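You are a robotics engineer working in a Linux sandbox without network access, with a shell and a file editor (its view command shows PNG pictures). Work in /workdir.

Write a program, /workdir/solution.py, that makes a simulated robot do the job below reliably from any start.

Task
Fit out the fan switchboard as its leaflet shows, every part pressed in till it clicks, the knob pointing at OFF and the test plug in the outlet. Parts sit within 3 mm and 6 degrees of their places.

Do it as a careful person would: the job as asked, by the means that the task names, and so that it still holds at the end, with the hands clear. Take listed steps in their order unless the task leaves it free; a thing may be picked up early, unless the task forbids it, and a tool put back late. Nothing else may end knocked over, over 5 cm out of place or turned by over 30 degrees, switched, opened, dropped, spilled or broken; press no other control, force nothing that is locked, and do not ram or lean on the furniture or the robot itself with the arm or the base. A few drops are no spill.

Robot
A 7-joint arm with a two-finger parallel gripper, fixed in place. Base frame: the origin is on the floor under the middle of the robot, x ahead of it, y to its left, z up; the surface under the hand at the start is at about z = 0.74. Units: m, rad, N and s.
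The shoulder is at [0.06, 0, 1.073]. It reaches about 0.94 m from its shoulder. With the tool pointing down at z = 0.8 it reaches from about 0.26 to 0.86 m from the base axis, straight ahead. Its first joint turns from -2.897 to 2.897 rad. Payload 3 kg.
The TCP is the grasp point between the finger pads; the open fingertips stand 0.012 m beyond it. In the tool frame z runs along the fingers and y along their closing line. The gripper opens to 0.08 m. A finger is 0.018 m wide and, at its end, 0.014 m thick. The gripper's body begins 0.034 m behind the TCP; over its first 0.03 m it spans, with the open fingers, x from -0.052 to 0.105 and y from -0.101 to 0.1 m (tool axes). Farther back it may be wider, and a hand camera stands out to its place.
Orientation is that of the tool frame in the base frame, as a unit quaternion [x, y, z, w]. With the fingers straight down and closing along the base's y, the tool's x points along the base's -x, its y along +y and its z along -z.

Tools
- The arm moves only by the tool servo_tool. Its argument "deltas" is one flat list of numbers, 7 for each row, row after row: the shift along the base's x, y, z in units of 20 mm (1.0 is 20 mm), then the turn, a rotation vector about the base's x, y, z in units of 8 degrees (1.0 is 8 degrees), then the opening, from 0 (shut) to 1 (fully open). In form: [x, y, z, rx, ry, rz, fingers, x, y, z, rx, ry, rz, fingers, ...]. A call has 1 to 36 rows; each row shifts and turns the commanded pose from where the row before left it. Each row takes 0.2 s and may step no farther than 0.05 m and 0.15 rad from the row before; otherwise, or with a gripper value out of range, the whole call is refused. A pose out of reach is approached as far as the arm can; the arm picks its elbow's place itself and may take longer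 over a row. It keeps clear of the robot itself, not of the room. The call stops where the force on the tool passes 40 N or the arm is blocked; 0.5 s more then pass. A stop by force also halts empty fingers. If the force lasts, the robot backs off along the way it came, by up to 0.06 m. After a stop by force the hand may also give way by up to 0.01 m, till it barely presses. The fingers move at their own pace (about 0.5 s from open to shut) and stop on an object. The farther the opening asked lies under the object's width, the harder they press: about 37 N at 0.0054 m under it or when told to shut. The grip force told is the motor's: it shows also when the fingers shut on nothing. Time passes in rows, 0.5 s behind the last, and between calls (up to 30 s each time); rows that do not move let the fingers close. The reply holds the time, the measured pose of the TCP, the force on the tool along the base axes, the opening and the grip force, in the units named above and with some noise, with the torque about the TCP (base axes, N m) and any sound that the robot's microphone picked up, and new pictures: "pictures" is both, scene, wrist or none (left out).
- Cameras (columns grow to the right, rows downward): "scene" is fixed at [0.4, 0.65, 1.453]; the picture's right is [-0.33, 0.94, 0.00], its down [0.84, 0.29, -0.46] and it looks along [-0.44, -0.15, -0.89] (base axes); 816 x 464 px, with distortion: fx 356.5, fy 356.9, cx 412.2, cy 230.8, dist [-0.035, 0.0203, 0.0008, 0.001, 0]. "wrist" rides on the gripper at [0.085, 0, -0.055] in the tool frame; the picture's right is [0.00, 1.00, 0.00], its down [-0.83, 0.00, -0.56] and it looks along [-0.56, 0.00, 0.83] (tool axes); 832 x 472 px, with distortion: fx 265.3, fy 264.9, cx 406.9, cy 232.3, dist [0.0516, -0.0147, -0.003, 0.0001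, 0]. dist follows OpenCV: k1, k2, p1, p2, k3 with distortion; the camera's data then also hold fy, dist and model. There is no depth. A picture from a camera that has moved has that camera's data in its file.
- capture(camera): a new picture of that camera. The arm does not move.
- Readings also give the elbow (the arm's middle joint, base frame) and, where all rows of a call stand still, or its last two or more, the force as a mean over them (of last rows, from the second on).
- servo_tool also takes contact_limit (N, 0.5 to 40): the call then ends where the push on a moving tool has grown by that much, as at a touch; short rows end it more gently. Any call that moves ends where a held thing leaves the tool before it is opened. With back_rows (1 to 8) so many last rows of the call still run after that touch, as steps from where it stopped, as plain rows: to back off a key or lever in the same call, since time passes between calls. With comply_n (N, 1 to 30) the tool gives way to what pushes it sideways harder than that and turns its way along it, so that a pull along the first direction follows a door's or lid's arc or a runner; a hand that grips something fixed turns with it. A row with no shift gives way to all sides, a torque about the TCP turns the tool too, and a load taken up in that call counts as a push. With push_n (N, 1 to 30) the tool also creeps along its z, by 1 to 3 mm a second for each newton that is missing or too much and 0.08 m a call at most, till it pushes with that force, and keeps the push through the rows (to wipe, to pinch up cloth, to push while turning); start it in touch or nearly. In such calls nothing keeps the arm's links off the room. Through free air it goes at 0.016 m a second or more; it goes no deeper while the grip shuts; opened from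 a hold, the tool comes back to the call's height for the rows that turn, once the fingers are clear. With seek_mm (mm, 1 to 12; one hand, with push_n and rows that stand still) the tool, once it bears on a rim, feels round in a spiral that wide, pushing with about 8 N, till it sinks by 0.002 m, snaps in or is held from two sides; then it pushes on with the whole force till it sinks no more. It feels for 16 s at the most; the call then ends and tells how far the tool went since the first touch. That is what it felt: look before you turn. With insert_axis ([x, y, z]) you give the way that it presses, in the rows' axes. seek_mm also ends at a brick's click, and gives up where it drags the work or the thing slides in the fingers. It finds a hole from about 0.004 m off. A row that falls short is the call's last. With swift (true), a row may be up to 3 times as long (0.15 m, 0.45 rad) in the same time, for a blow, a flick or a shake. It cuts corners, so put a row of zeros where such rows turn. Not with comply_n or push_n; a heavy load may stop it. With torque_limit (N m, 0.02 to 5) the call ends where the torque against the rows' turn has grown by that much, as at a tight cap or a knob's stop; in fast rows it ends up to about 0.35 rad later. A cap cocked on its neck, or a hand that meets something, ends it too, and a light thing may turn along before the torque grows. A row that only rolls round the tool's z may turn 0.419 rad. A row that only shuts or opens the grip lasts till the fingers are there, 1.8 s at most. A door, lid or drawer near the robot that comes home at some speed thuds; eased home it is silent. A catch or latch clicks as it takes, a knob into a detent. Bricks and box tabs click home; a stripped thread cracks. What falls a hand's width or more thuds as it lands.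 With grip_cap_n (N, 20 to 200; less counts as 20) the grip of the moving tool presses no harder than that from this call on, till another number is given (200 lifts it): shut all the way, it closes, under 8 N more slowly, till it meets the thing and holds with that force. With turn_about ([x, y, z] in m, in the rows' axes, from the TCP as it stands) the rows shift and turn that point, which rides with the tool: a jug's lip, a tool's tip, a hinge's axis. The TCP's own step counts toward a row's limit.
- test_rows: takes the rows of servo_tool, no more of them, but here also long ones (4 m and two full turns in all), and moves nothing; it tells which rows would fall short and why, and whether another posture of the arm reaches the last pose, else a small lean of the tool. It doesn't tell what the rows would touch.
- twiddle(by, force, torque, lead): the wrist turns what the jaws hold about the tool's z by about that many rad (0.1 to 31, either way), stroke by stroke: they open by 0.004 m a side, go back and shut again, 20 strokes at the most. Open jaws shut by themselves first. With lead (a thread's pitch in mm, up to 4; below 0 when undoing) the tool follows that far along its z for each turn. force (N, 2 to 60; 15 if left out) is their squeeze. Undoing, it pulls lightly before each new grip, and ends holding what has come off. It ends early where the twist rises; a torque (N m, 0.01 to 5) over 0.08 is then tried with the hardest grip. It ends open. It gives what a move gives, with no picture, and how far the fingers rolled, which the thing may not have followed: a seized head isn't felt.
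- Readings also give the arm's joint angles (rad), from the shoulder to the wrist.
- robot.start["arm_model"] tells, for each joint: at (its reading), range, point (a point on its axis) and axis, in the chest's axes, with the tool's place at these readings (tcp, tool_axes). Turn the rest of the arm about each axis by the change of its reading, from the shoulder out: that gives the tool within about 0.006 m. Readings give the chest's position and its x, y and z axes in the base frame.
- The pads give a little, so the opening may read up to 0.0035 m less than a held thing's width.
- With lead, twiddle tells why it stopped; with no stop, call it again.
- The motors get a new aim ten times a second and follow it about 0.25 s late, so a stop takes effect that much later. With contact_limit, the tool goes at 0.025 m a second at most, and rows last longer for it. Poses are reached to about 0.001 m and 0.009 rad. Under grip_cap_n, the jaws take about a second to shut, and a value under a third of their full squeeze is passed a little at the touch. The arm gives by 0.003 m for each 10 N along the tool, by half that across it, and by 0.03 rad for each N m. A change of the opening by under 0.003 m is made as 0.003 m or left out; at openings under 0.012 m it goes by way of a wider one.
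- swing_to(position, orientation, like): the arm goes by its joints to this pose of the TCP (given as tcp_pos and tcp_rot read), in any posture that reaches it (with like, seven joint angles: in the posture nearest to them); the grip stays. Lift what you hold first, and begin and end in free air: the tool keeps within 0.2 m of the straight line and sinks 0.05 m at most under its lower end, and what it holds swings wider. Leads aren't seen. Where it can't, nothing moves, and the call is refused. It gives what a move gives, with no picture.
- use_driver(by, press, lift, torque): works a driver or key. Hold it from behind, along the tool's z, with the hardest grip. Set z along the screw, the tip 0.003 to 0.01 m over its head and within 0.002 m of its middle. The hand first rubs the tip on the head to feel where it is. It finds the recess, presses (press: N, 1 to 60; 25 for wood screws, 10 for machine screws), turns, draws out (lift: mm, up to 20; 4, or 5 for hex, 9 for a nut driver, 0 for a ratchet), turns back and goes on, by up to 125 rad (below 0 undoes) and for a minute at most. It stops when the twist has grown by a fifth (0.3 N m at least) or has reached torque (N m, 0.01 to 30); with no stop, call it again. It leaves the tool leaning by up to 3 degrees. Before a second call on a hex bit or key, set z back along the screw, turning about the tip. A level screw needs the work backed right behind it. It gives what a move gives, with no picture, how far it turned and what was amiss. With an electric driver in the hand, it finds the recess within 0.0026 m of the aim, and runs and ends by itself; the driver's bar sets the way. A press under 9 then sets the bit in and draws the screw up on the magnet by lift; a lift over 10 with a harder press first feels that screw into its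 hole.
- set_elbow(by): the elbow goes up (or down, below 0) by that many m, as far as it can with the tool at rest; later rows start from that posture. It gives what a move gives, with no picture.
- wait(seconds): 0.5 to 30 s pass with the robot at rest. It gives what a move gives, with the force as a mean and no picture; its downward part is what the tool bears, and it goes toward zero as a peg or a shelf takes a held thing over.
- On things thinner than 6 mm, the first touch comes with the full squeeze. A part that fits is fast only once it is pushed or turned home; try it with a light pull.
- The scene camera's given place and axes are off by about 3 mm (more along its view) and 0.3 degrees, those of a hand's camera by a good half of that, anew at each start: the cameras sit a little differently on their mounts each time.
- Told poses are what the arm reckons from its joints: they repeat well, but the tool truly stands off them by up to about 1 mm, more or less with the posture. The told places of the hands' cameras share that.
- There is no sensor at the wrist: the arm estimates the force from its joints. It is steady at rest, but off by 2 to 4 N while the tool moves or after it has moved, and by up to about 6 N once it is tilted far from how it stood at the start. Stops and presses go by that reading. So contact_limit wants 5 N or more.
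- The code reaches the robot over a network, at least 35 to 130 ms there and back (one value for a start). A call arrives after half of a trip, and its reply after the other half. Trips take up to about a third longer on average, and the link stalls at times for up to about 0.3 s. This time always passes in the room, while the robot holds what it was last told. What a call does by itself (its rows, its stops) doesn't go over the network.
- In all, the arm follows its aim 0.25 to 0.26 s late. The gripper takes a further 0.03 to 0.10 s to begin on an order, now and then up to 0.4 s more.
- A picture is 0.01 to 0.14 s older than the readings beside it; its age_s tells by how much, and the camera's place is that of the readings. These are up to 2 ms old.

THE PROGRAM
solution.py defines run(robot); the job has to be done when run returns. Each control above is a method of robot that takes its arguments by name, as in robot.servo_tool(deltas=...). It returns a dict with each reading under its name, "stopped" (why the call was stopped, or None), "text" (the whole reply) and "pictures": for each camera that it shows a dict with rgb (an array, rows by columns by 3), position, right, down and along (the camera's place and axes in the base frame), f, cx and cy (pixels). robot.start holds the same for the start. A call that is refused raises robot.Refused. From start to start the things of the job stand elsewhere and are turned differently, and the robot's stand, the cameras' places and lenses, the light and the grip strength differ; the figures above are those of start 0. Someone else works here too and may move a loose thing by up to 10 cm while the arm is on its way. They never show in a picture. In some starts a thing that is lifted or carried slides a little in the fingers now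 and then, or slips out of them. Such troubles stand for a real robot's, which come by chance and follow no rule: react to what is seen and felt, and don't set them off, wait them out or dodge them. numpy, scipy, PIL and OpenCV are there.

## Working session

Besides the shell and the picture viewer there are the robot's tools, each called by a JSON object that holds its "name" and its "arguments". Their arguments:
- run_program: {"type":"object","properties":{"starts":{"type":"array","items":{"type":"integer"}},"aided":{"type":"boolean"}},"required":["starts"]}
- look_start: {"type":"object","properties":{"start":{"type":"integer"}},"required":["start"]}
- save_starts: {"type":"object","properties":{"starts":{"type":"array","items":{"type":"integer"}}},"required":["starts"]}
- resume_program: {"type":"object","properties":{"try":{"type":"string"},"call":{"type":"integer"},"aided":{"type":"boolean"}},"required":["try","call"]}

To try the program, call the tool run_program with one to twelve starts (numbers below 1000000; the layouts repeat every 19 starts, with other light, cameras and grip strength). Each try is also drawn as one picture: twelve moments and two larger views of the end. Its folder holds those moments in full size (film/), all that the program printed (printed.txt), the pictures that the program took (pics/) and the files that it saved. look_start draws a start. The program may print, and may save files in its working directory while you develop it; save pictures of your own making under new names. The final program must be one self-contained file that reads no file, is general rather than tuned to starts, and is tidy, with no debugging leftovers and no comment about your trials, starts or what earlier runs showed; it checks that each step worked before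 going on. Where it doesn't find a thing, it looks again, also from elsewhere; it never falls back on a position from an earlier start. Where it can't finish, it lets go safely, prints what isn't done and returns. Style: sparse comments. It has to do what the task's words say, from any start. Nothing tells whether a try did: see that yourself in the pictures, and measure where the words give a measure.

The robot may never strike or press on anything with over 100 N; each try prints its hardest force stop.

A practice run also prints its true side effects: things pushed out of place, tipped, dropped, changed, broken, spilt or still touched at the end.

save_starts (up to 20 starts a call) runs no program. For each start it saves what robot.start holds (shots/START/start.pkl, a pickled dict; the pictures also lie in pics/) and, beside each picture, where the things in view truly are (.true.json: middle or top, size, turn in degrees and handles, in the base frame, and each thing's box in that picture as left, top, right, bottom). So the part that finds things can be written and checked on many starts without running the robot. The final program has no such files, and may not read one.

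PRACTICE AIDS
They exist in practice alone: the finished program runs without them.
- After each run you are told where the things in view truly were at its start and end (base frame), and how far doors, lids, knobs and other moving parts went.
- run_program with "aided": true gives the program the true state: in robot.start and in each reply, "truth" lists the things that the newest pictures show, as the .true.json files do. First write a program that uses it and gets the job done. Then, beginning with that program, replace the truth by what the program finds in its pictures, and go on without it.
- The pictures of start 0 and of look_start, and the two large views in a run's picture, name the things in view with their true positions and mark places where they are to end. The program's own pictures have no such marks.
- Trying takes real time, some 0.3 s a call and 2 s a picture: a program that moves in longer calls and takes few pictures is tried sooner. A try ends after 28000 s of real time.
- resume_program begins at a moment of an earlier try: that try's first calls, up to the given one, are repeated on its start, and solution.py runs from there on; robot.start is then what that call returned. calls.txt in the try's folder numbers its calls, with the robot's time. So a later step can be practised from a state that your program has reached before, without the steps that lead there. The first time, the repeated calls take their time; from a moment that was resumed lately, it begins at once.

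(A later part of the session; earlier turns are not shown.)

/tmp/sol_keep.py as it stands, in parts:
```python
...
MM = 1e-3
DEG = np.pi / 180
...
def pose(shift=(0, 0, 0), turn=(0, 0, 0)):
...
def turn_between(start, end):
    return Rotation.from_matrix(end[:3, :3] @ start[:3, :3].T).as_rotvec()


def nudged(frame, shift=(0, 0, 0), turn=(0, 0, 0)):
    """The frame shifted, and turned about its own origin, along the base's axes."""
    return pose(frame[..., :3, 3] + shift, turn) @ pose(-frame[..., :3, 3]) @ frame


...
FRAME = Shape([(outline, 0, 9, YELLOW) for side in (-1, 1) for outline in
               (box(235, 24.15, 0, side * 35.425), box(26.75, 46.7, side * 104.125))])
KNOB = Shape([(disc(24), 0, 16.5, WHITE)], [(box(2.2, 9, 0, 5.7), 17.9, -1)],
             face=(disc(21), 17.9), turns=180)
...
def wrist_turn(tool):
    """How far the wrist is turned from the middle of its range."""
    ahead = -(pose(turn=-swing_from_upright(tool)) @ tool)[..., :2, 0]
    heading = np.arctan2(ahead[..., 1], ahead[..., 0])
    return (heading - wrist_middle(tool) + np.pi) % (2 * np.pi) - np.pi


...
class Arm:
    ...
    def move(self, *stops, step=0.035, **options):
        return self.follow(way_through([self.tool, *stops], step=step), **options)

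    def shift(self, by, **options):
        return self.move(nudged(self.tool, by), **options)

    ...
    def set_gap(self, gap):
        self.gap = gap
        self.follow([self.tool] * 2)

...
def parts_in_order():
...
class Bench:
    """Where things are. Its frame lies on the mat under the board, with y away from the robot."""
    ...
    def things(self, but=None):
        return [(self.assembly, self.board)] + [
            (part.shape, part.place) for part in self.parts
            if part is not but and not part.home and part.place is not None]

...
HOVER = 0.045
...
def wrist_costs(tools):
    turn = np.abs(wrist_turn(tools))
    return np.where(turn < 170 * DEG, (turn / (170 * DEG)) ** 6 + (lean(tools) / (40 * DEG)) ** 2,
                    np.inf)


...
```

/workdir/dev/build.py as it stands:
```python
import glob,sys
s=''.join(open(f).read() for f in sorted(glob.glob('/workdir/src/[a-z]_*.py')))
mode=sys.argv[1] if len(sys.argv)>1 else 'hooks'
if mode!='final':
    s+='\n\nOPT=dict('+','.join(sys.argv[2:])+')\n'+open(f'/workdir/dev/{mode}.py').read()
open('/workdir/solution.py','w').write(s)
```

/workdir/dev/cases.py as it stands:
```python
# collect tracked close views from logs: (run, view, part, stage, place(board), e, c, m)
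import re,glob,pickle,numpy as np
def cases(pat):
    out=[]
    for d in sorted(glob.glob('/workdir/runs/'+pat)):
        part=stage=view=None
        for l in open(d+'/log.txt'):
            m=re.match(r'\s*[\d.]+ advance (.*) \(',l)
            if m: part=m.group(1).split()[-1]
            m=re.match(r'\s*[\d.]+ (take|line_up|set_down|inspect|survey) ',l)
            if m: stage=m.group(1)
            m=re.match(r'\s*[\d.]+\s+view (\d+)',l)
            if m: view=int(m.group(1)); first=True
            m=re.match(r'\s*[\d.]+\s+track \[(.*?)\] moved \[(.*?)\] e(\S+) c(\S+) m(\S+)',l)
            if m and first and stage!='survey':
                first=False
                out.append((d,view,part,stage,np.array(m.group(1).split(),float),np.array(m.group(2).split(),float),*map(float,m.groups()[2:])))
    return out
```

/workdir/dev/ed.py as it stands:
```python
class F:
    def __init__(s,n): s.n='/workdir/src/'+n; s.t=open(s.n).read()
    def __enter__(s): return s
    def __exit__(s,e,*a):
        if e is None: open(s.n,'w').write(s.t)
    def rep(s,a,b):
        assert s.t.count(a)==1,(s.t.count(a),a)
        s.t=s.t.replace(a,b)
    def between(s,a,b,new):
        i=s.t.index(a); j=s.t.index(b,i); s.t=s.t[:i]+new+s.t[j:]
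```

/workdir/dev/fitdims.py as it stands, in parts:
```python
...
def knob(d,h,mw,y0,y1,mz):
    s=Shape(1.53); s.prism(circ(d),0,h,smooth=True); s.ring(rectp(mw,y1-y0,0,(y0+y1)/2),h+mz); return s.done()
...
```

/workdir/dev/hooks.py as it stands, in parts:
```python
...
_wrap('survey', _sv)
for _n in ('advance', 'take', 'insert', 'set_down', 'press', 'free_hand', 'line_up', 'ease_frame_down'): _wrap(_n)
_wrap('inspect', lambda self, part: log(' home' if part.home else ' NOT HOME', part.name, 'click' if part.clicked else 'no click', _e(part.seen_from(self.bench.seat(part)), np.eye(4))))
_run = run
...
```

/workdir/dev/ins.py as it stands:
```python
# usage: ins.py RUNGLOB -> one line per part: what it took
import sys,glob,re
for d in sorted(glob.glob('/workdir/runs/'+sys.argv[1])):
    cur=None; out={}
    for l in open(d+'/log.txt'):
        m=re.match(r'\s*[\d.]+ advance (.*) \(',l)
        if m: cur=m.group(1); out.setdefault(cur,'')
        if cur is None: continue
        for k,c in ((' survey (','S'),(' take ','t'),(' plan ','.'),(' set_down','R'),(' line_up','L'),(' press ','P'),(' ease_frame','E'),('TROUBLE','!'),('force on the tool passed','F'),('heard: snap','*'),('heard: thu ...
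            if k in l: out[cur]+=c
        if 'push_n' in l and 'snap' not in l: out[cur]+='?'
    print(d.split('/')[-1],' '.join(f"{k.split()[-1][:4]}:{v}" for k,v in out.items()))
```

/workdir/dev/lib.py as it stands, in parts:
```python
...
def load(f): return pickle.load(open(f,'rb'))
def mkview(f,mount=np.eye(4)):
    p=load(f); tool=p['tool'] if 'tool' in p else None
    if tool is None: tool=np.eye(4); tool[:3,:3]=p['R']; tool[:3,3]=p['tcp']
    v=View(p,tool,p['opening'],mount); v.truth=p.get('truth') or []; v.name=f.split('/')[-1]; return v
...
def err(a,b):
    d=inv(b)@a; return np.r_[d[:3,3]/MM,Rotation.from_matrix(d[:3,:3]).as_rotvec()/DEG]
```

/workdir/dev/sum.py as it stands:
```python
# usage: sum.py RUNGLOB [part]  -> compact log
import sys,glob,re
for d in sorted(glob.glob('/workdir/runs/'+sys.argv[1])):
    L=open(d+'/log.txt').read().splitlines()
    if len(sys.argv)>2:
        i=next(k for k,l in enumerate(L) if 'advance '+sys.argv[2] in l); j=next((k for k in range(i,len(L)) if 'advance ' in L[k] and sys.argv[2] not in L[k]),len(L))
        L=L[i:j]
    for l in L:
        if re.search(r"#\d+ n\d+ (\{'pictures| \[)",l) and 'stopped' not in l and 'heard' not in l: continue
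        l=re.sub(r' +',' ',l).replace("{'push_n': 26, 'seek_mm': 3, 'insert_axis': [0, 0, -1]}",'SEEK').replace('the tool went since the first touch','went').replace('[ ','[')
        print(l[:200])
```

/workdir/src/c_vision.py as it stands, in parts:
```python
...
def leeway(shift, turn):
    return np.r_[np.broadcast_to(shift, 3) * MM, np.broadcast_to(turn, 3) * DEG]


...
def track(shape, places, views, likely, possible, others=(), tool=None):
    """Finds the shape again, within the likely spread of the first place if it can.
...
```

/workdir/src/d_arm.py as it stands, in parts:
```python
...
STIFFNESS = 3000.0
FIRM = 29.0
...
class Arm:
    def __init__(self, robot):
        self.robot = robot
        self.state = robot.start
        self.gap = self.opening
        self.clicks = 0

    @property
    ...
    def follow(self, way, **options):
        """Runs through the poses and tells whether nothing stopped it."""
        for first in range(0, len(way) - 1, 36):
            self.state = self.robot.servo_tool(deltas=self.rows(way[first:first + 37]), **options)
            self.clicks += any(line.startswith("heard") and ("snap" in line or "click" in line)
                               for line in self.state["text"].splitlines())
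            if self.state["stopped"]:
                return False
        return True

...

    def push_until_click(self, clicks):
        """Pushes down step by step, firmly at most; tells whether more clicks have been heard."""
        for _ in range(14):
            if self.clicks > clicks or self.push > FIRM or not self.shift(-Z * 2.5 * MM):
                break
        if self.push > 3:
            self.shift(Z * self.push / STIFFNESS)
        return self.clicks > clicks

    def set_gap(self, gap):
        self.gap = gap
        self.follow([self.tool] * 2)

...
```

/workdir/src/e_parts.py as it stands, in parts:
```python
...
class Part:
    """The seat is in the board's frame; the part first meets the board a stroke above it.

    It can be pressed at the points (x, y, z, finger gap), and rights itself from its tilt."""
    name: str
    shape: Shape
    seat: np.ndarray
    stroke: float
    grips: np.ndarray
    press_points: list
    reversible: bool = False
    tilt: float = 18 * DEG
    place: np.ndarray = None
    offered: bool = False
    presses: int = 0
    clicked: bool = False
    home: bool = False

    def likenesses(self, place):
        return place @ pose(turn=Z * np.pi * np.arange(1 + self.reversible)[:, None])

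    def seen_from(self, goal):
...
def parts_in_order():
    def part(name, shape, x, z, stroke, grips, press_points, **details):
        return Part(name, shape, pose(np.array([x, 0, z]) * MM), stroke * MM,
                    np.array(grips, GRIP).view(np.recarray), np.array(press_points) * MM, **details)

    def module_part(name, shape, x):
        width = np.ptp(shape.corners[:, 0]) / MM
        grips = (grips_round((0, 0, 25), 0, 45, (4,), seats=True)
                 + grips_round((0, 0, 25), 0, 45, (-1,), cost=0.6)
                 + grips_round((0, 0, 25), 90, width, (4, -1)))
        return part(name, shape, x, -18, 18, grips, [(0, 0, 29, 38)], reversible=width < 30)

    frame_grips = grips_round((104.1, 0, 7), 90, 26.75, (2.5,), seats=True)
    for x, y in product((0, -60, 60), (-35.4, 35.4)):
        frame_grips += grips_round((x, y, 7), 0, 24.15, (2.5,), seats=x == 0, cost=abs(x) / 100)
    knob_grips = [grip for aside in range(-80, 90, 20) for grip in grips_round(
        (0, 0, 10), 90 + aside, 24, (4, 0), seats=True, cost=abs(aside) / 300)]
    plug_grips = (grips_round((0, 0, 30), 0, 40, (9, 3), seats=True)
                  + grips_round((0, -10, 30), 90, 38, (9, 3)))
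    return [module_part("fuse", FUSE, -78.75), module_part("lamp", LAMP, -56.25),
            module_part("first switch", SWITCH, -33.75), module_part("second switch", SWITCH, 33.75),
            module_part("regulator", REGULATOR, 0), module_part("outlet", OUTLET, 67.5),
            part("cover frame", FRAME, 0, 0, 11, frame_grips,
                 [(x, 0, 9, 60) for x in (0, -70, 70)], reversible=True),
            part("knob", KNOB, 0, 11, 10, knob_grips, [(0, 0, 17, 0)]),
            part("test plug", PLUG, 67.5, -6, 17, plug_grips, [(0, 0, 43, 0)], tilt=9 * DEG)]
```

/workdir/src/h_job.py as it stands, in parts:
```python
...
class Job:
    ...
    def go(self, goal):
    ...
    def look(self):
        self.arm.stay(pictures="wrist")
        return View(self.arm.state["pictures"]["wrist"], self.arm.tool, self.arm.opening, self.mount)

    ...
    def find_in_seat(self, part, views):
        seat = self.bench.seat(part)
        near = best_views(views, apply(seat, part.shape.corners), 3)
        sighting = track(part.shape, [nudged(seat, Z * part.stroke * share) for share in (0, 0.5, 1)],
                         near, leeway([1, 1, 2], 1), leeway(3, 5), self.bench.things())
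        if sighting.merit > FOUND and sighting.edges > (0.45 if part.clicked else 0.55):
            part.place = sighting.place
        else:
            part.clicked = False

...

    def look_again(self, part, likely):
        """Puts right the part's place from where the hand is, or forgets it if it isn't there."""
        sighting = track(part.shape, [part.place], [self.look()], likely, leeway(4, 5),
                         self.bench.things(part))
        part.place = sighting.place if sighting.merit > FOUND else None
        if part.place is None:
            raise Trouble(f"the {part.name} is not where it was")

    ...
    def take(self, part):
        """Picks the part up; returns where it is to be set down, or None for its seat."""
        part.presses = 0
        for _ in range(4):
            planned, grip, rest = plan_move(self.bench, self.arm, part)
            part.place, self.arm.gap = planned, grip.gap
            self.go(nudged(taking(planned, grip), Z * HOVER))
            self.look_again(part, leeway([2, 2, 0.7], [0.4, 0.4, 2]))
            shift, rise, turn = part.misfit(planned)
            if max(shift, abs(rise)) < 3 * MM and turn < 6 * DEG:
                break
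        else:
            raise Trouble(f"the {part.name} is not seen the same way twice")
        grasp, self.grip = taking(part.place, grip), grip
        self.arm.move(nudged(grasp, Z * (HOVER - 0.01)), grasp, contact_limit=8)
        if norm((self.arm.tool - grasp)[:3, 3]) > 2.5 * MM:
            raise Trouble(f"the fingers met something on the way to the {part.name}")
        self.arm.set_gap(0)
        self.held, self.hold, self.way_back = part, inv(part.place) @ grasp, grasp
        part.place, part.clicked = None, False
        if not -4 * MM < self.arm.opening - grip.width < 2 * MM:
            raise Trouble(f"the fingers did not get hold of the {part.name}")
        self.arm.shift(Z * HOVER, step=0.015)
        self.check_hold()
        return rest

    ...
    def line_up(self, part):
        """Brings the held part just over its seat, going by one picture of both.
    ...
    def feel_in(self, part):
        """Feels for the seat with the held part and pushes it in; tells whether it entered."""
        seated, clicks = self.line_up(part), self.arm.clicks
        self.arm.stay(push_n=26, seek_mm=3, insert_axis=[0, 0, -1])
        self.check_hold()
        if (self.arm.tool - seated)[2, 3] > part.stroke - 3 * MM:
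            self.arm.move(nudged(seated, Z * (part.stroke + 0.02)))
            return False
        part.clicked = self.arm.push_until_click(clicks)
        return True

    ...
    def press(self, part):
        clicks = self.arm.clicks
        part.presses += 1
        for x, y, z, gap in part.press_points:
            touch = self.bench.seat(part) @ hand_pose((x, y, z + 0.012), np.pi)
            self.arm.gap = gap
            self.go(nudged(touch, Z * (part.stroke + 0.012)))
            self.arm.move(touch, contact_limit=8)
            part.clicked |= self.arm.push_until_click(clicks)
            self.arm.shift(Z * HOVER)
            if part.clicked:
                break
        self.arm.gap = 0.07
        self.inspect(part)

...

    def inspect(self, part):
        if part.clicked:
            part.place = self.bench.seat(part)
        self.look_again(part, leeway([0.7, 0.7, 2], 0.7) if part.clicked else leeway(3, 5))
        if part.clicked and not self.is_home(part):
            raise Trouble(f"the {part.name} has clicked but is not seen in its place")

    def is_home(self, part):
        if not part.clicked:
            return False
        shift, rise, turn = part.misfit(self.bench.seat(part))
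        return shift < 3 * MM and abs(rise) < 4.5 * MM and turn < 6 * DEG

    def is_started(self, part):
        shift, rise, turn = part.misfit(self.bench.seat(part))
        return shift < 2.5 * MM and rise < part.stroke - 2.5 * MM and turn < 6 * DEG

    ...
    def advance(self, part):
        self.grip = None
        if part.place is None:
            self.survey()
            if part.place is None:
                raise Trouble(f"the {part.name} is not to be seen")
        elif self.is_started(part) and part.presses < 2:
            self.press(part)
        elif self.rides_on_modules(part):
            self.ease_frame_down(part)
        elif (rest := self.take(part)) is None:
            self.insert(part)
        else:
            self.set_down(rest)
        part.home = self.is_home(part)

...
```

```bash
cd /workdir; cat > /tmp/e.py <<'EOF'
exec(open('/workdir/dev/ed.py').read())
with F('h_job.py') as f:
    f.rep('''    def inspect(self, part):''', '''    def turn_to_off(self, knob):
        """Turns the seated knob on its shaft, the short way round."""
        seat, grips = self.bench.seat(knob), knob.grips[knob.grips.seats]
        ends = seat @ grips.tool
        starts = seat @ pose(turn=Z * turn_between(seat, knob.place)[2]) @ grips.tool
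        best = np.argmin(grips.cost + wrist_costs(starts) + wrist_costs(ends)
                         + np.abs(wrist_turn(starts) - wrist_turn(ends)))
        self.arm.gap = grips.gap[best]
        self.go(nudged(starts[best], Z * HOVER))
        if self.arm.move(starts[best], contact_limit=8):
            self.arm.set_gap(0)
            self.arm.move(ends[best], torque_limit=0.6)
            self.arm.set_gap(grips.gap[best])
        self.arm.shift(Z * HOVER)
        self.inspect(knob)

    def inspect(self, part):''')
    f.rep("        if part.clicked and not self.is_home(part):\n", "        if part.clicked and part.shape is not KNOB and not self.is_home(part):\n")
    f.rep("abs(rise) < 4.5 * MM and turn < 6 * DEG", "abs(rise) < 4.5 * MM and turn < part.play")
    f.rep('''        elif self.is_started(part) and part.presses < 2:''', '''        elif part.clicked and part.shape is KNOB:
            self.turn_to_off(part)
        elif self.is_started(part) and part.presses < 2:''')
with F('e_parts.py') as f:
    f.rep("    tilt: float = 18 * DEG\n", "    tilt: float = 18 * DEG\n    play: float = 6 * DEG\n")
    f.rep("knob_grips, [(0, 0, 17, 0)]),", "knob_grips, [(0, 0, 17, 0)], play=3 * DEG),")
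    f.rep("    It can be pressed at the points (x, y, z, finger gap), and rights itself from its tilt.\"\"\"", "    It can be pressed at the points (x, y, z, finger gap), rights itself from its tilt and\n    may be left turned by its play.\"\"\"")
EOF
python3 /tmp/e.py; sed -i "s/'line_up', 'ease_frame_down'): _wrap/'line_up', 'ease_frame_down', 'turn_to_off'): _wrap/" dev/hooks.py; sed -i "s/(' ease_frame','E')/(' ease_frame','E'),(' turn_to_off','O')/" dev/ins.py; python3 dev/ins.py '020*' | cut -c1-250; python3 dev/sum.py 020_start18 frame | cut -c1-230 | grep -v view
```

```text
020_start12 fuse:St.L* lamp:t.!St.L* swit:t.L* swit:t.L* regu:t.L* outl:t.L* fram:t.LEP* knob:t.L* plug:t.L*
020_start13 fuse:St.L* lamp:t.L* swit:t.L* swit:t.L* regu:t.L* outl:t.L* fram:t.LP* knob:t.L* plug:t.L*
020_start14 fuse:St.L* lamp:t.L* swit:t.L* swit:t.L* regu:t.L* outl:t.L* fram:t.LP* knob:t.L* plug:t.L*
020_start15 fuse:St.L* lamp:t.L* swit:t.L* swit:t.L* regu:t.L* outl:t.L* fram:t.LP* knob:t.L* plug:t..L*
020_start16 fuse:St.!St.L* lamp:t.L?P* swit:t.L* swit:t.L* regu:t.L?*PPt.L* outl:t.L* fram:t.LP* knob:t.L* plug:t.L*
020_start17 fuse:St.Rt.L* lamp:t.L* swit:t.L* swit:t.L* regu:t.Rt.L* outl:t.L* fram:t.LP* knob:t.L*!St.L?LF?L?!S!S!S!S!S!S!S!S!S!S!S!S!St....!S!S!S!S!S!S!S!
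020_start18 fuse:St.L* lamp:t.L* swit:t.L* swit:St.L* regu:t.L* outl:t.v!St.Rt..L* fram:t.Ltt!SP* knob:t.L*!St.LF?L!Stt!Stt!Stt!S!S!Stt!Stt!Stt!Stt!Stt!Stt!STraceback (most recent call last):
  File "/workdir/dev/sum.py", line 6, in <module>
    i=next(k for k,l in enumerate(L) if 'advance '+sys.argv[2] in l); j=next((k for k in range(i,len(L)) if 'advance ' in L[k] and sys.argv[2] not in L[k]),len(L))
StopIteration
```

```bash
cd /workdir; python3 dev/sum.py 020_start18 outlet | cut -c1-230 | grep -v view; python3 dev/sum.py 020_start16 lamp | cut -c1-230;  grep -n "home\|HOME" runs/020_start17/log.txt runs/020_start16/log.txt | cut -c1-150 | head -20
```

```text
 244.2 advance outlet (call 111)
 244.2 take outlet (call 111)
 244.2 plan outlet grip [0. 0. -33. -0. -0. -180.] gap 58 rest None 0.0s
 247.8 track [-189.6 -80. -39.3 -0.4 1. -32.7] moved [-0.7 0.1 0.1 0.1 -0. 0.3] e0.94 c0.90 m0.88
 250.7 #115 n4 {'contact_limit': 8} [-188.7 -79.7 -5.9 -172.3 50.4 1.5] miss [0.1 -0.4 -0.3 0.3 -0.2 -0.1] F [1.1, 0.1, 1.4] op 58.3 
 253.1 insert outlet (call 117)
 255.1 #118 n12 [-34.3 -32.1 65.8 -178.5 20. 0.9] miss [-101.9 31.9 -13.1 -0.1 -0.5 12.8] F [0.6, 0.5, -0.2] op 0.0 ['stopped in row 7: the held thing left the tool; the commande']
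 255.1 TROUBLE the arm was stopped on its way
 255.1 free_hand (call 118)
 255.1 advance outlet (call 118)
 255.1 survey (call 118)
 280.1 no reach [-181.2 93.9 123.9 -177.2 -0.3 -31.2]
 284.0 board [283.8 585.9 778.4] mount [-1.4 1.6 -1.5 0.1 -0.2 -0. ]
 284.0 outlet [29.9 -109.1 -18.1 101. -36.6 107.2]
 284.0 cover frame [-30.7 178.7 -39.7 0. 0.5 -179.7]
 284.0 knob [-114.8 93.9 -39.9 1.6 4.1 -138.1]
 284.0 test plug [181. -40. -39.7 -0.2 -0.1 131. ]
 284.0 advance outlet (call 140)
 284.0 take outlet (call 140)
 284.0 plan outlet grip [-11.3 0. -31.5 0. 60. 0. ] gap 58 rest [-60. -124. -39.5 -0. 0. -90. ] 4.3s
 308.2 track [29.3 -108.7 -18.1 101. -36.8 106.6] moved [0.1 0. -0.7 -0.4 -0.2 -0.2] e0.87 c0.64 m0.87
 311.2 #144 n4 {'contact_limit': 8} [52.9 -128.3 -5.4 -156.6 57. 37.9] miss [0. -0.1 0.3 0. -0.2 0.1] F [-0.1, -0.4, 0.0] op 58.0 
 314.1 set_down (call 146)
 321.1 track [-60. -135.3 -8.6 -14.2 -14.1 -89.3] moved [1.1 0.7 -0.9 0.1 -0. 0.3] e0.95 c0.85 m0.00
 322.9 #149 n1 {'contact_limit': 6} [-60.1 -134.8 0.9 -102.7 -103. -39.2] miss [-0.6 0.6 -0.3 0.3 -0.1 -0.4] F [-0.5, 0.0, 1.6] op 44.6 
 325.3 advance outlet (call 151)
 325.3 take outlet (call 151)
 325.3 plan outlet grip [0. 0. -33. -0. -0. -180.] gap 58 rest None 0.0s
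 332.6 track [-59.4 -125.7 -39.1 0.3 0. -89.3] moved [-10.9 0.1 -2.7 0.3 18.3 0.1] e0.95 c0.83 m0.90
 332.6 plan outlet grip [0. 0. -33. 0. 0. 0.] gap 58 rest None 0.1s
 340.2 track [-59.5 -125.9 -38.9 0.1 -0.1 -89.3] moved [0.2 -0.1 0.1 -0.1 -0.3 0.1] e0.84 c0.93 m0.87
 343.0 #158 n4 {'contact_limit': 8} [-58.9 -125.5 -5.9 -126.5 -127.9 0.5] miss [0.4 0.6 -0. 0.2 -0.1 0.1] F [-0.3, 1.1, 0.9] op 57.7 
 345.9 insert outlet (call 160)
 354.9 line_up outlet (call 162)
 355.9 track [68.1 -1.2 20.2 -0.1 0. -0.1] moved [1.7 -0.1 -0.3 0.2 -0.1 0. ] e0.76 c0.79 m0.00
 360.9 #165 n2 SEEK [66.5 0.2 15.7 0.5 -180. 0.7] miss [-0.7 -0.1 20.3 0.1 0.1 -0.5] F [2.2, -0.8, 3.5] op 44.6 ['went: [0.0, -0.0004, -0.0164]', 'heard: snap', 'stopped in row 2: it sank and bears ag
 364.1 inspect outlet (call 168)
 365.1 track [66.9 -0. -16.7 -0.2 -0.7 0.4] moved [-0.6 -0. 1.3 -0.2 -0.7 0.4] e0.85 c0.77 m0.89
 365.1 NOT HOME outlet click [-0.6 -0. 1.3 -0.2 -0.7 0.4]
 134.2 advance lamp (call 61)
 134.2 take lamp (call 61)
 134.2 plan lamp grip [0. 0. -33. -0. -0. -180.] gap 58 rest None 0.0s
 137.6 view 20
 137.6 track [46.1 -159.9 -41.4 0. 1.3 -36.4] moved [-2.5 -0.5 -1.2 -1.2 3. 0.6] e0.72 c0.90 m0.00
 140.5 #65 n4 {'contact_limit': 8} [46.1 -160.2 -9.1 -170.6 56.1 1.4] miss [-0.5 0.5 0.7 0.1 0.3 0. ] F [0.5, 1.1, 1.3] op 58.1 
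 143.3 insert lamp (call 67)
 145.9 line_up lamp (call 68)
 146.9 view 21
 146.9 track [-55.8 0. 21.2 0.4 0.1 -0.3] moved [0.4 -0.3 1.5 0. -0. 0. ] e0.57 c0.95 m0.00
 152.8 #71 n2 SEEK [-58. 0.4 15. -179.9 0.4 0.2] miss [-0.7 -0.5 19.2 -0.3 -0. 0.5] F [0.6, 0.0, 3.5] op 44.2 ['went: [0.0, -0.0002, -0.0099]', 'stopped in row 2: it sank and bears again, or is held f
 160.1 inspect lamp (call 79)
 161.1 view 22
 161.1 track [-59. 0.2 -17.4 -0.4 2. -0.1] moved [-1.3 0.1 -0.9 -0.6 1.9 0.1] e0.81 c0.89 m0.00
 161.1 NOT HOME lamp no click [-2.8 0.2 0.6 -0.4 2. -0.1]
 161.1 advance lamp (call 80)
 161.1 press lamp (call 80)
 164.5 #82 n1 {'contact_limit': 8} [-56. 0.7 27. -179.8 -0.3 0.2] miss [0.3 -0.7 -4. 0.2 -0.1 -0.2] F [-0.6, 1.6, -0.2] op 38.2 ['heard: snap', 'stopped in row 1: the force on the tool changed by as m
 165.5 inspect lamp (call 83)
 166.7 view 23
 166.7 track [-57.2 0.4 -17. -0.1 0.2 -0.2] moved [-0.9 0.4 1. -0.1 0.2 -0.2] e0.72 c0.91 m0.00
 166.7 NOT HOME lamp click [-0.9 0.4 1. -0.1 0.2 -0.2]
runs/020_start17/log.txt:79: 101.8  NOT HOME fuse click [-0.6 -0.3  0.1 -0.4  0.2 -0.2]
runs/020_start17/log.txt:104: 126.0  NOT HOME lamp click [-0.6  0.2 -0.  -0.2  1.  -0.4]
runs/020_start17/log.txt:129: 150.8  NOT HOME first switch click [-0.7  0.1  0.4  0.   1.   0.1]
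runs/020_start17/log.txt:154: 175.8  NOT HOME second switch click [-0.4  0.1  0.5 -0.1  1.1 -0. ]
runs/020_start17/log.txt:197: 228.1  NOT HOME regulator click [-0.6  0.3  0.3  0.   1.7 -0. ]
runs/020_start17/log.txt:222: 257.1  NOT HOME outlet click [ 0.4 -0.2  0.8 -0.  -0.3 -0. ]
runs/020_start17/log.txt:247: 277.5  NOT HOME cover frame no click [-0.8 -1.4  5.  -2.3 -0.1 -0.1]
runs/020_start17/log.txt:262: 289.8  NOT HOME cover frame click [-0.4 -0.3  0.9  1.2 -0.1 -0.1]
runs/020_start16/log.txt:104: 134.2  NOT HOME fuse click [-0.8  0.   0.1  0.  -0.  -0.2]
runs/020_start16/log.txt:135: 161.1  NOT HOME lamp no click [-2.8  0.2  0.6 -0.4  2.  -0.1]
runs/020_start16/log.txt:145: 166.7  NOT HOME lamp click [-0.9  0.4  1.  -0.1  0.2 -0.2]
runs/020_start16/log.txt:171: 191.9  NOT HOME first switch click [-0.9  0.4  0.9 -0.1  0.2  0.1]
runs/020_start16/log.txt:197: 214.3  NOT HOME second switch click [-0.8  0.3  0.7 -0.   0.6 -0. ]
runs/020_start16/log.txt:228: 262.5  NOT HOME regulator no click [-0.3  0.1  0.1 -0.   0.1  0.3]
runs/020_start16/log.txt:245: 273.7  NOT HOME regulator no click [-0.7  0.  -0.  -0.5  0.9  0.6]
runs/020_start16/log.txt:262: 284.9  NOT HOME regulator no click [-0.3 -0.2 -0.  -0.3  0.5  0.3]
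runs/020_start16/log.txt:287: 303.9  NOT HOME regulator click [-0.5  0.2  0.3  0.   0.4  0.1]
runs/020_start16/log.txt:312: 332.4  NOT HOME outlet click [ 0.1  0.3  0.8  0.  -0.4  0. ]
runs/020_start16/log.txt:337: 355.8  NOT HOME cover frame no click [-0.2 -0.5  1.7 -0.1  0.1  0.1]
runs/020_start16/log.txt:353: 367.6  NOT HOME cover frame click [ 0.  -0.1  0.9  1.3  0.1 -0.1]
```

```bash
cd /workdir; sed -n 205,232p runs/020_start16/log.txt | cut -c1-260; python3 dev/sum.py 020_start18 "cover" | cut -c1-230 | grep -v view
```

```text
 223.5    #116 n4 {'contact_limit': 8} [ 172.2 -172.2   -8.6  -52.9  172.     0.3] miss [-0.  -0.7  0.7 -0.  -0.  -0.1] F [0.3, 0.8, -0.1] op 58.1 
 224.9    #117 n1  [ 171.9 -172.    -8.6  -52.9  172.     0.3] miss [ 0.2  0.3 -0.  -0.   0.  -0. ] F [0.6, 1.0, -0.4] op 44.2 
 226.3    #118 n4  [ 172.1 -171.5   36.5  -52.9  172.     0.3] miss [-0.4  0.5 -0.1 -0.   0.  -0. ] F [1.0, 0.9, -2.2] op 44.2 
 226.3 insert regulator (call 118)
 231.5    #119 n23  [ -0.3   0.4  52.7 179.6  -0.8  -0.2] miss [-0.4 -0.4  0.3  0.2 -0.1  0.5] F [0.3, 0.5, 0.3] op 44.2 
 231.5 line_up regulator (call 119)
 232.7    #120 n2 {'pictures': 'wrist'} [ -0.1   0.3  52.7 179.2  -0.3   0.2] miss [ 0.2  0.1  0.  -0.4  0.3 -0.4] F [0.3, 1.1, -0.4] op 44.2 
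 232.7   view 31
 232.7   track [-1.3  0.  19.  -0.8 -0.1 -0.1] moved [-1.2  0.2 -0.7 -0.   0.   0. ] e0.36 c0.92 m0.00
 234.4    #121 n4  [   0.8    0.1   36.5 -180.     0.3    0.7] miss [ 0.4  0.  -0.   0.  -0.3  0. ] F [0.5, 2.4, -0.2] op 44.2 
 253.7    #122 n2 {'push_n': 26, 'seek_mm': 3, 'insert_axis': [0, 0, -1]} [  -0.2   -0.1   16.2 -179.6    0.     0.5] miss [-0.8  0.2 20.3  0.4  0.1 -0.2] F [1.3, 0.7, 0.5] op 44.2 ['the tool went since the first touch: [-0.0006, 0.0, 0.001]', 'stopped in row 
 254.5    #123 n1  [  -0.2    0.1   15.7 -179.6    0.3    0.5] miss [-0.  -0.2 -2.   0.   0.   0.1] F [0.8, -1.8, 8.6] op 44.2 
 255.3    #124 n1  [  -0.2    0.1   15.6 -179.6    0.4    0.5] miss [-0.  -0.  -2.4  0.   0.   0.1] F [0.0, -3.4, 13.0] op 44.2 
 256.0    #125 n1  [  -0.3    0.1   14.7 -179.8    0.4    0.2] miss [-0.1 -0.  -1.6 -0.2  0.2 -0. ] F [-0.7, -4.3, 20.3] op 44.2 
 256.8    #126 n1  [  -0.3    0.1   14.7 -179.8    0.3    0.2] miss [-0.  -0.  -2.5  0.  -0.  -0.1] F [-1.5, -6.9, 25.1] op 44.2 
 257.6    #127 n1  [  -0.3    0.1   14.7 -179.8    0.3    0.2] miss [-0.  -0.  -2.5  0.  -0.   0. ] F [-2.2, -8.6, 29.4] op 44.2 
 258.3    #128 n1  [  -0.3    0.1   14.7 -179.7    0.     0.5] miss [ 0.   0.   9.8  0.1 -0.1 -0.1] F [1.3, -0.5, 8.7] op 44.2 
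 260.1    #129 n1  [  -0.3    0.    14.7 -179.9    0.     0.3] miss [ 0.1  0.1 -0.  -0.2  0.1  0. ] F [2.1, 1.5, 0.7] op 49.2 ['heard: snap']
 261.5    #130 n4  [  -0.4    0.1   57.1 -179.9    0.     0.3] miss [-0.2 -0.2  2.6 -0.   0.  -0. ] F [0.2, 0.3, -1.9] op 49.2 
 261.5 inspect regulator (call 130)
 262.5    #131 n2 {'pictures': 'wrist'} [  -0.3    0.2   57.  -179.9    0.     0.3] miss [ 0.1 -0.1  0.1 -0.   0.  -0. ] F [0.1, 0.3, -1.7] op 49.2 
 262.5   view 32
 262.5   track [ -0.3   0.1 -17.9  -0.    0.1   0.3] moved [ 1.5 -0.4  1.1 -0.3 -0.2  0.3] e0.80 c0.69 m0.70
 262.5  NOT HOME regulator no click [-0.3  0.1  0.1 -0.   0.1  0.3]
 262.5 advance regulator (call 131)
 262.5 press regulator (call 131)
 264.0    #132 n3  [  -0.1    0.2   52.7 -179.9    0.3    0.3] miss [-0.1 -0.3  0.3  0.1 -0.2  0.2] F [0.0, 1.4, 0.0] op 38.2 
 266.1    #133 n1 {'contact_limit': 8} [   0.2   -0.6   25.8 -179.5    0.    -0.2] miss [ 0.2  0.6 -2.8  0.5  0.1  0. ] F [1.5, 0.4, 1.7] op 38.2 ['stopped in row 1: the force on the tool changed by as much a']
 365.1 advance cover frame (call 169)
 365.1 take cover frame (call 169)
 365.1 plan cover frame grip [-104.1 0. -16.5 0. 0. -90. ] gap 40 rest None 0.1s
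 370.2 track [-30.7 178.7 -39.5 0.4 0.2 0.4] moved [0. -0.1 0.2 0. 0.2 0.1] e0.94 c0.96 m0.00
 373.2 #173 n4 {'contact_limit': 8} [72.9 179.2 -23.6 -127.3 126.9 0.7] miss [0.1 0.6 0.3 -0. -0.2 0.3] F [0.3, 1.2, 1.8] op 39.7 
 375.6 insert cover frame (call 175)
 377.9 line_up cover frame (call 176)
 378.9 track [1.3 0.9 31.5 0.2 -0.1 -0.2] moved [0.6 0.5 0.8 0.2 0.1 -0.2] e0.80 c0.88 m0.00
 381.7 #179 n1 {'contact_limit': 6} [102.8 0.3 24.8 127.4 -126.8 0.4] miss [-0.3 0.4 -1. -0.1 0.2 -0. ] F [0.2, -1.0, 0.6] op 26.4 ['stopped in row 1: the force on the tool changed by as much a']
 384.1 inspect cover frame (call 181)
 385.1 track [-12.6 0.4 0.7 -0.9 1.7 0.6] moved [-11.8 0.2 -8.5 -0.7 1.6 0.6] e0.58 c0.78 m0.00
 385.1 NOT HOME cover frame no click [-12.6 0.4 0.7 -0.9 1.7 0.6]
 385.1 advance cover frame (call 182)
 385.1 take cover frame (call 182)
 385.1 TROUBLE the hand finds no way to take the cover frame
 385.1 free_hand (call 182)
 385.1 advance cover frame (call 182)
 385.1 survey (call 182)
 408.5 no reach [-184.4 105. 127.6 -177.9 -1.2 -26.5]
 412.8 track [-0. -0.2 2.2 -0.4 0.2 0.1] moved [-0. -0.2 2.2 -0.4 0.2 0.1] e0.74 c0.34 m0.00
 412.8 board [283.6 585.9 777.6] mount [-1. 0.9 -0. -0. -0.2 -0. ]
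 412.8 cover frame [-0. -0.2 2.2 -0.4 0.2 0.1]
 412.8 knob [-115.1 93.4 -40.2 -0.1 2.2 -138.2]
 412.8 test plug [180.7 -40.3 -39.9 -0.2 0.4 130.6]
 412.8 advance cover frame (call 204)
 412.8 press cover frame (call 204)
 426.0 #206 n1 {'contact_limit': 8} [0.2 -0.3 26.1 180. 0.4 0.1] miss [0.2 0.3 -5.1 -0. 0. -0.2] F [1.1, 0.0, 4.3] op 60.1 ['stopped in row 1: the force on the tool changed by as much a']
 429.9 #211 n1 [0.3 0.4 24.7 179.8 0.1 -0.2] miss [0.2 -0.2 -1.5 -0. -0. 0.1] F [-1.8, -8.5, 25.4] op 60.5 ['heard: snap']
 431.7 inspect cover frame (call 213)
 432.9 track [-0.4 -0.4 0.4 1.1 0.2 0. ] moved [-0.4 -0.4 0.4 1.1 0.2 0. ] e0.85 c0.93 m0.00
 432.9 NOT HOME cover frame click [-0.4 -0.4 0.4 1.1 0.2 0. ]
```

```bash
cd /workdir; cat > /tmp/e.py <<'EOF'
exec(open('/workdir/dev/ed.py').read())
with F('d_arm.py') as f:
    f.rep("        self.clicks = 0\n", "        self.clicked = False\n")
    f.rep('''            self.clicks += any(line.startswith("heard") and ("snap" in line or "click" in line)
                               for line''', '''            self.clicked |= any(line.startswith("heard") and ("snap" in line or "click" in line)
                                for line''')
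    f.between("    def push_until_click", "    def set_gap", '''    def push_until_click(self):
        """Pushes down step by step, firmly at most, and eases off again."""
        for _ in range(14):
            if self.clicked or self.push > FIRM or not self.shift(-Z * 2.5 * MM):
                break
        if self.push > 3:
            self.shift(Z * self.push / STIFFNESS)

''')
with F('h_job.py') as f:
    f.rep('''        seated, clicks = self.line_up(part), self.arm.clicks
''', '''        seated = self.line_up(part)
        self.arm.clicked = False
''')
    f.rep("        part.clicked = self.arm.push_until_click(clicks)\n", "        self.arm.push_until_click()\n")
    f.rep("        clicks = self.arm.clicks\n        part.presses += 1\n", "        part.presses += 1\n")
    f.rep('''            part.clicked |= self.arm.push_until_click(clicks)
            self.arm.shift(Z * HOVER)
            if part.clicked:''', '''            self.arm.push_until_click()
            self.arm.shift(Z * HOVER)
            if self.arm.clicked:''')
    f.rep('''        if part.clicked:
            part.place = self.bench.seat(part)
        self.look_again(part, leeway([0.7, 0.7, 2], 0.7) if part.clicked else leeway(3, 5))
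''', '''        seat = self.bench.seat(part)
        part.clicked |= self.arm.clicked
        if part.clicked:
            self.look_again(part, [seat], leeway([0.7, 0.7, 2], 0.7))
        else:
            self.look_again(part, [nudged(seat, Z * 2 * MM), part.place], leeway(3, 5))
''')
    f.rep("    def look_again(self, part, likely):", "    def look_again(self, part, places, likely):")
    f.rep("track(part.shape, [part.place], [self.look()], likely,", "track(part.shape, places, [self.look()], likely,")
    f.rep("self.look_again(part, leeway([2, 2, 0.7], [0.4, 0.4, 2]))", "self.look_again(part, [planned], leeway([2, 2, 0.7], [0.4, 0.4, 2]))")
    f.rep("            part.place, self.arm.gap = planned, grip.gap\n", "            self.arm.gap = grip.gap\n")
    f.rep("        self.grip = None\n        if part.place is None:", "        self.grip, self.arm.clicked = None, False\n        if part.place is None:")
EOF
python3 /tmp/e.py; export OMP_NUM_THREADS=1; cat > dev/tinsp.py <<'EOF'
exec(open('/workdir/dev/lib.py').read()); exec(open('/workdir/dev/cases.py').read())
for d,n,part,stage,pl,mv,e,c,m in cases('01[789]*')+cases('020*'):
    if part!='frame' or stage!='inspect': continue
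    p=load(d+f'/v{n:03d}.pkl'); v=mkview(d+f'/v{n:03d}.pkl',p['mount'])
    parts=parts_in_order()
    for q,(nm,place,home) in zip(parts,p['parts']): q.place,q.home=place,home
    b=Bench(p['board'],parts); q=parts[6]; seat=b.seat(q)
    if q.place is None or np.allclose(q.place,seat): continue
    s=track(FRAME,[nudged(seat,Z*2*MM),q.place],[v],leeway(3,5),leeway(4,5),b.things(q))
    print(d[-11:],n,'old',pl,f'e{e:.2f} c{c:.2f}','new',err(s.place,seat).round(1),f'e{s.edges:.2f} c{s.colour:.2f}')
EOF
python3 dev/tinsp.py
```

```text
/017_start0 33 old [-0.6 -1.7  4.8 -2.6 -0.5 -0.4] e0.73 c0.84 new [-0.3  0.2  1.2 -0.   0.3  0.1] e0.80 c0.84
/017_start3 37 old [-2.5 -0.8  0.7  0.4 -0.1 -0.1] e0.94 c0.90 new [-0.6  0.3  1.9 -0.2  0.  -0.2] e0.83 c0.89
/017_start3 38 old [-0.2 -0.3  0.6  0.2  0.2 -0.6] e0.84 c0.91 new [-0.2 -0.2  1.   0.1 -0.  -0.5] e0.86 c0.91
/018_start1 31 old [-0.3 -1.3  4.3 -2.2 -0.2 -0.3] e0.83 c0.82 new [-0.1  0.2  1.4  0.1  0.3 -0. ] e0.77 c0.83
/018_start2 41 old [-0.1  0.6  1.   0.4  0.2 -0.1] e0.73 c0.73 new [-0.1  0.6  1.   0.4  0.2 -0.1] e0.73 c0.73
/018_start4 39 old [-0.3  0.5  1.8  0.   0.4  0.1] e0.80 c0.84 new [-0.3  0.5  1.8  0.   0.4  0.1] e0.81 c0.84
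019_start10 29 old [-0.3 -0.   2.1  0.4  0.4  0.2] e0.90 c0.83 new [-0.3 -0.   2.1  0.4  0.4  0.2] e0.90 c0.83
019_start11 29 old [ 0.   0.1  2.5  0.1  0.2 -0. ] e0.77 c0.85 new [ 0.   0.2  2.4  0.1  0.2 -0. ] e0.80 c0.85
/019_start5 32 old [-0.7 -0.6  0.8  3.   0.1 -0.3] e0.48 c0.81 new [-0.8  0.7  1.4  0.3  0.3 -0.2] e0.85 c0.84
/019_start7 37 old [-0.9 -0.6  8.  -7.3  0.5 -0.3] e0.53 c0.95 new [-0.9  0.3  7.6 -9.6  0.7 -0.4] e0.95 c0.95
/019_start7 38 old [-4.1  1.8 -1.5 -0.2 -0.3 -0.1] e0.80 c0.80 new [-1.  -0.4  2.3 -0.8 -1.  -0.6] e0.67 c0.84
/019_start7 39 old [ 0.3  1.4 -0.3 -0.9  0.9  0.7] e0.80 c0.91 new [ 0.6 -0.2  1.6  0.5  0.   0. ] e0.87 c0.92
/019_start8 43 old [ -0.6   0.2   7.2 -11.5  -0.1  -0.4] e0.85 c0.94 new [-0.8 -0.3  7.8 -9.4  0.1 -0.5] e0.65 c0.96
/019_start8 44 old [-0.7  0.1  1.8 -0.7 -0.1 -0.3] e0.80 c0.76 new [-0.4  0.   1.8 -0.6  0.  -0.2] e0.85 c0.76
020_start12 37 old [0.2 1.3 7.6 7.9 0.3 0.3] e0.59 c0.95 new [0.2 1.3 7.6 7.9 0.3 0.3] e0.59 c0.95
020_start12 38 old [-0.3  2.3  6.5  7.5 -0.2 -0.1] e0.43 c0.56 new [ 0.4  0.9  2.4 -0.1  0.1  0.3] e0.81 c0.66
020_start12 39 old [ 0.7  0.3  2.2 -0.  -0.   0.1] e0.82 c0.92 new [ 0.7  0.3  2.1 -0.  -0.   0.1] e0.81 c0.92
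020_start13 29 old [-0.8 -0.6  0.7 -0.7  0.2 -0.2] e0.85 c0.83 new [-0.8 -0.6  0.7 -0.7  0.2 -0.2] e0.84 c0.83
020_start14 29 old [-0.7 -0.7  4.1 -1.4 -0.2 -0.2] e0.80 c0.74 new [-0.1  0.6  1.3  0.5  0.5  0.1] e0.74 c0.74
020_start15 29 old [-0.8 -1.4  5.1 -2.2  0.  -0.3] e0.86 c0.77 new [-0.7 -1.3  4.9 -2.1 -0.1 -0.3] e0.88 c0.76
020_start16 43 old [-0.2 -0.5  1.7 -0.1  0.1  0.1] e0.75 c0.83 new [-0.2  0.2  2.6  0.5  0.   0. ] e0.69 c0.84
020_start17 33 old [-0.8 -1.4  5.  -2.3 -0.1 -0.1] e0.90 c0.80 new [-0.4  0.3  1.7  0.3  0.2  0. ] e0.72 c0.81
020_start18 47 old [-12.6   0.4   0.7  -0.9   1.7   0.6] e0.58 c0.78 new [-0.3  0.6  1.1  0.4  0.5  0.2] e0.75 c0.82
```

```bash
cd /workdir; sed -i "s/log(' home' if part.home else ' NOT HOME', part.name/log(' seen', part.name/" dev/hooks.py; python3 dev/build.py hooks; python3 -c "import ast;ast.parse(open('solution.py').read())"
```

```text
(no output)
```

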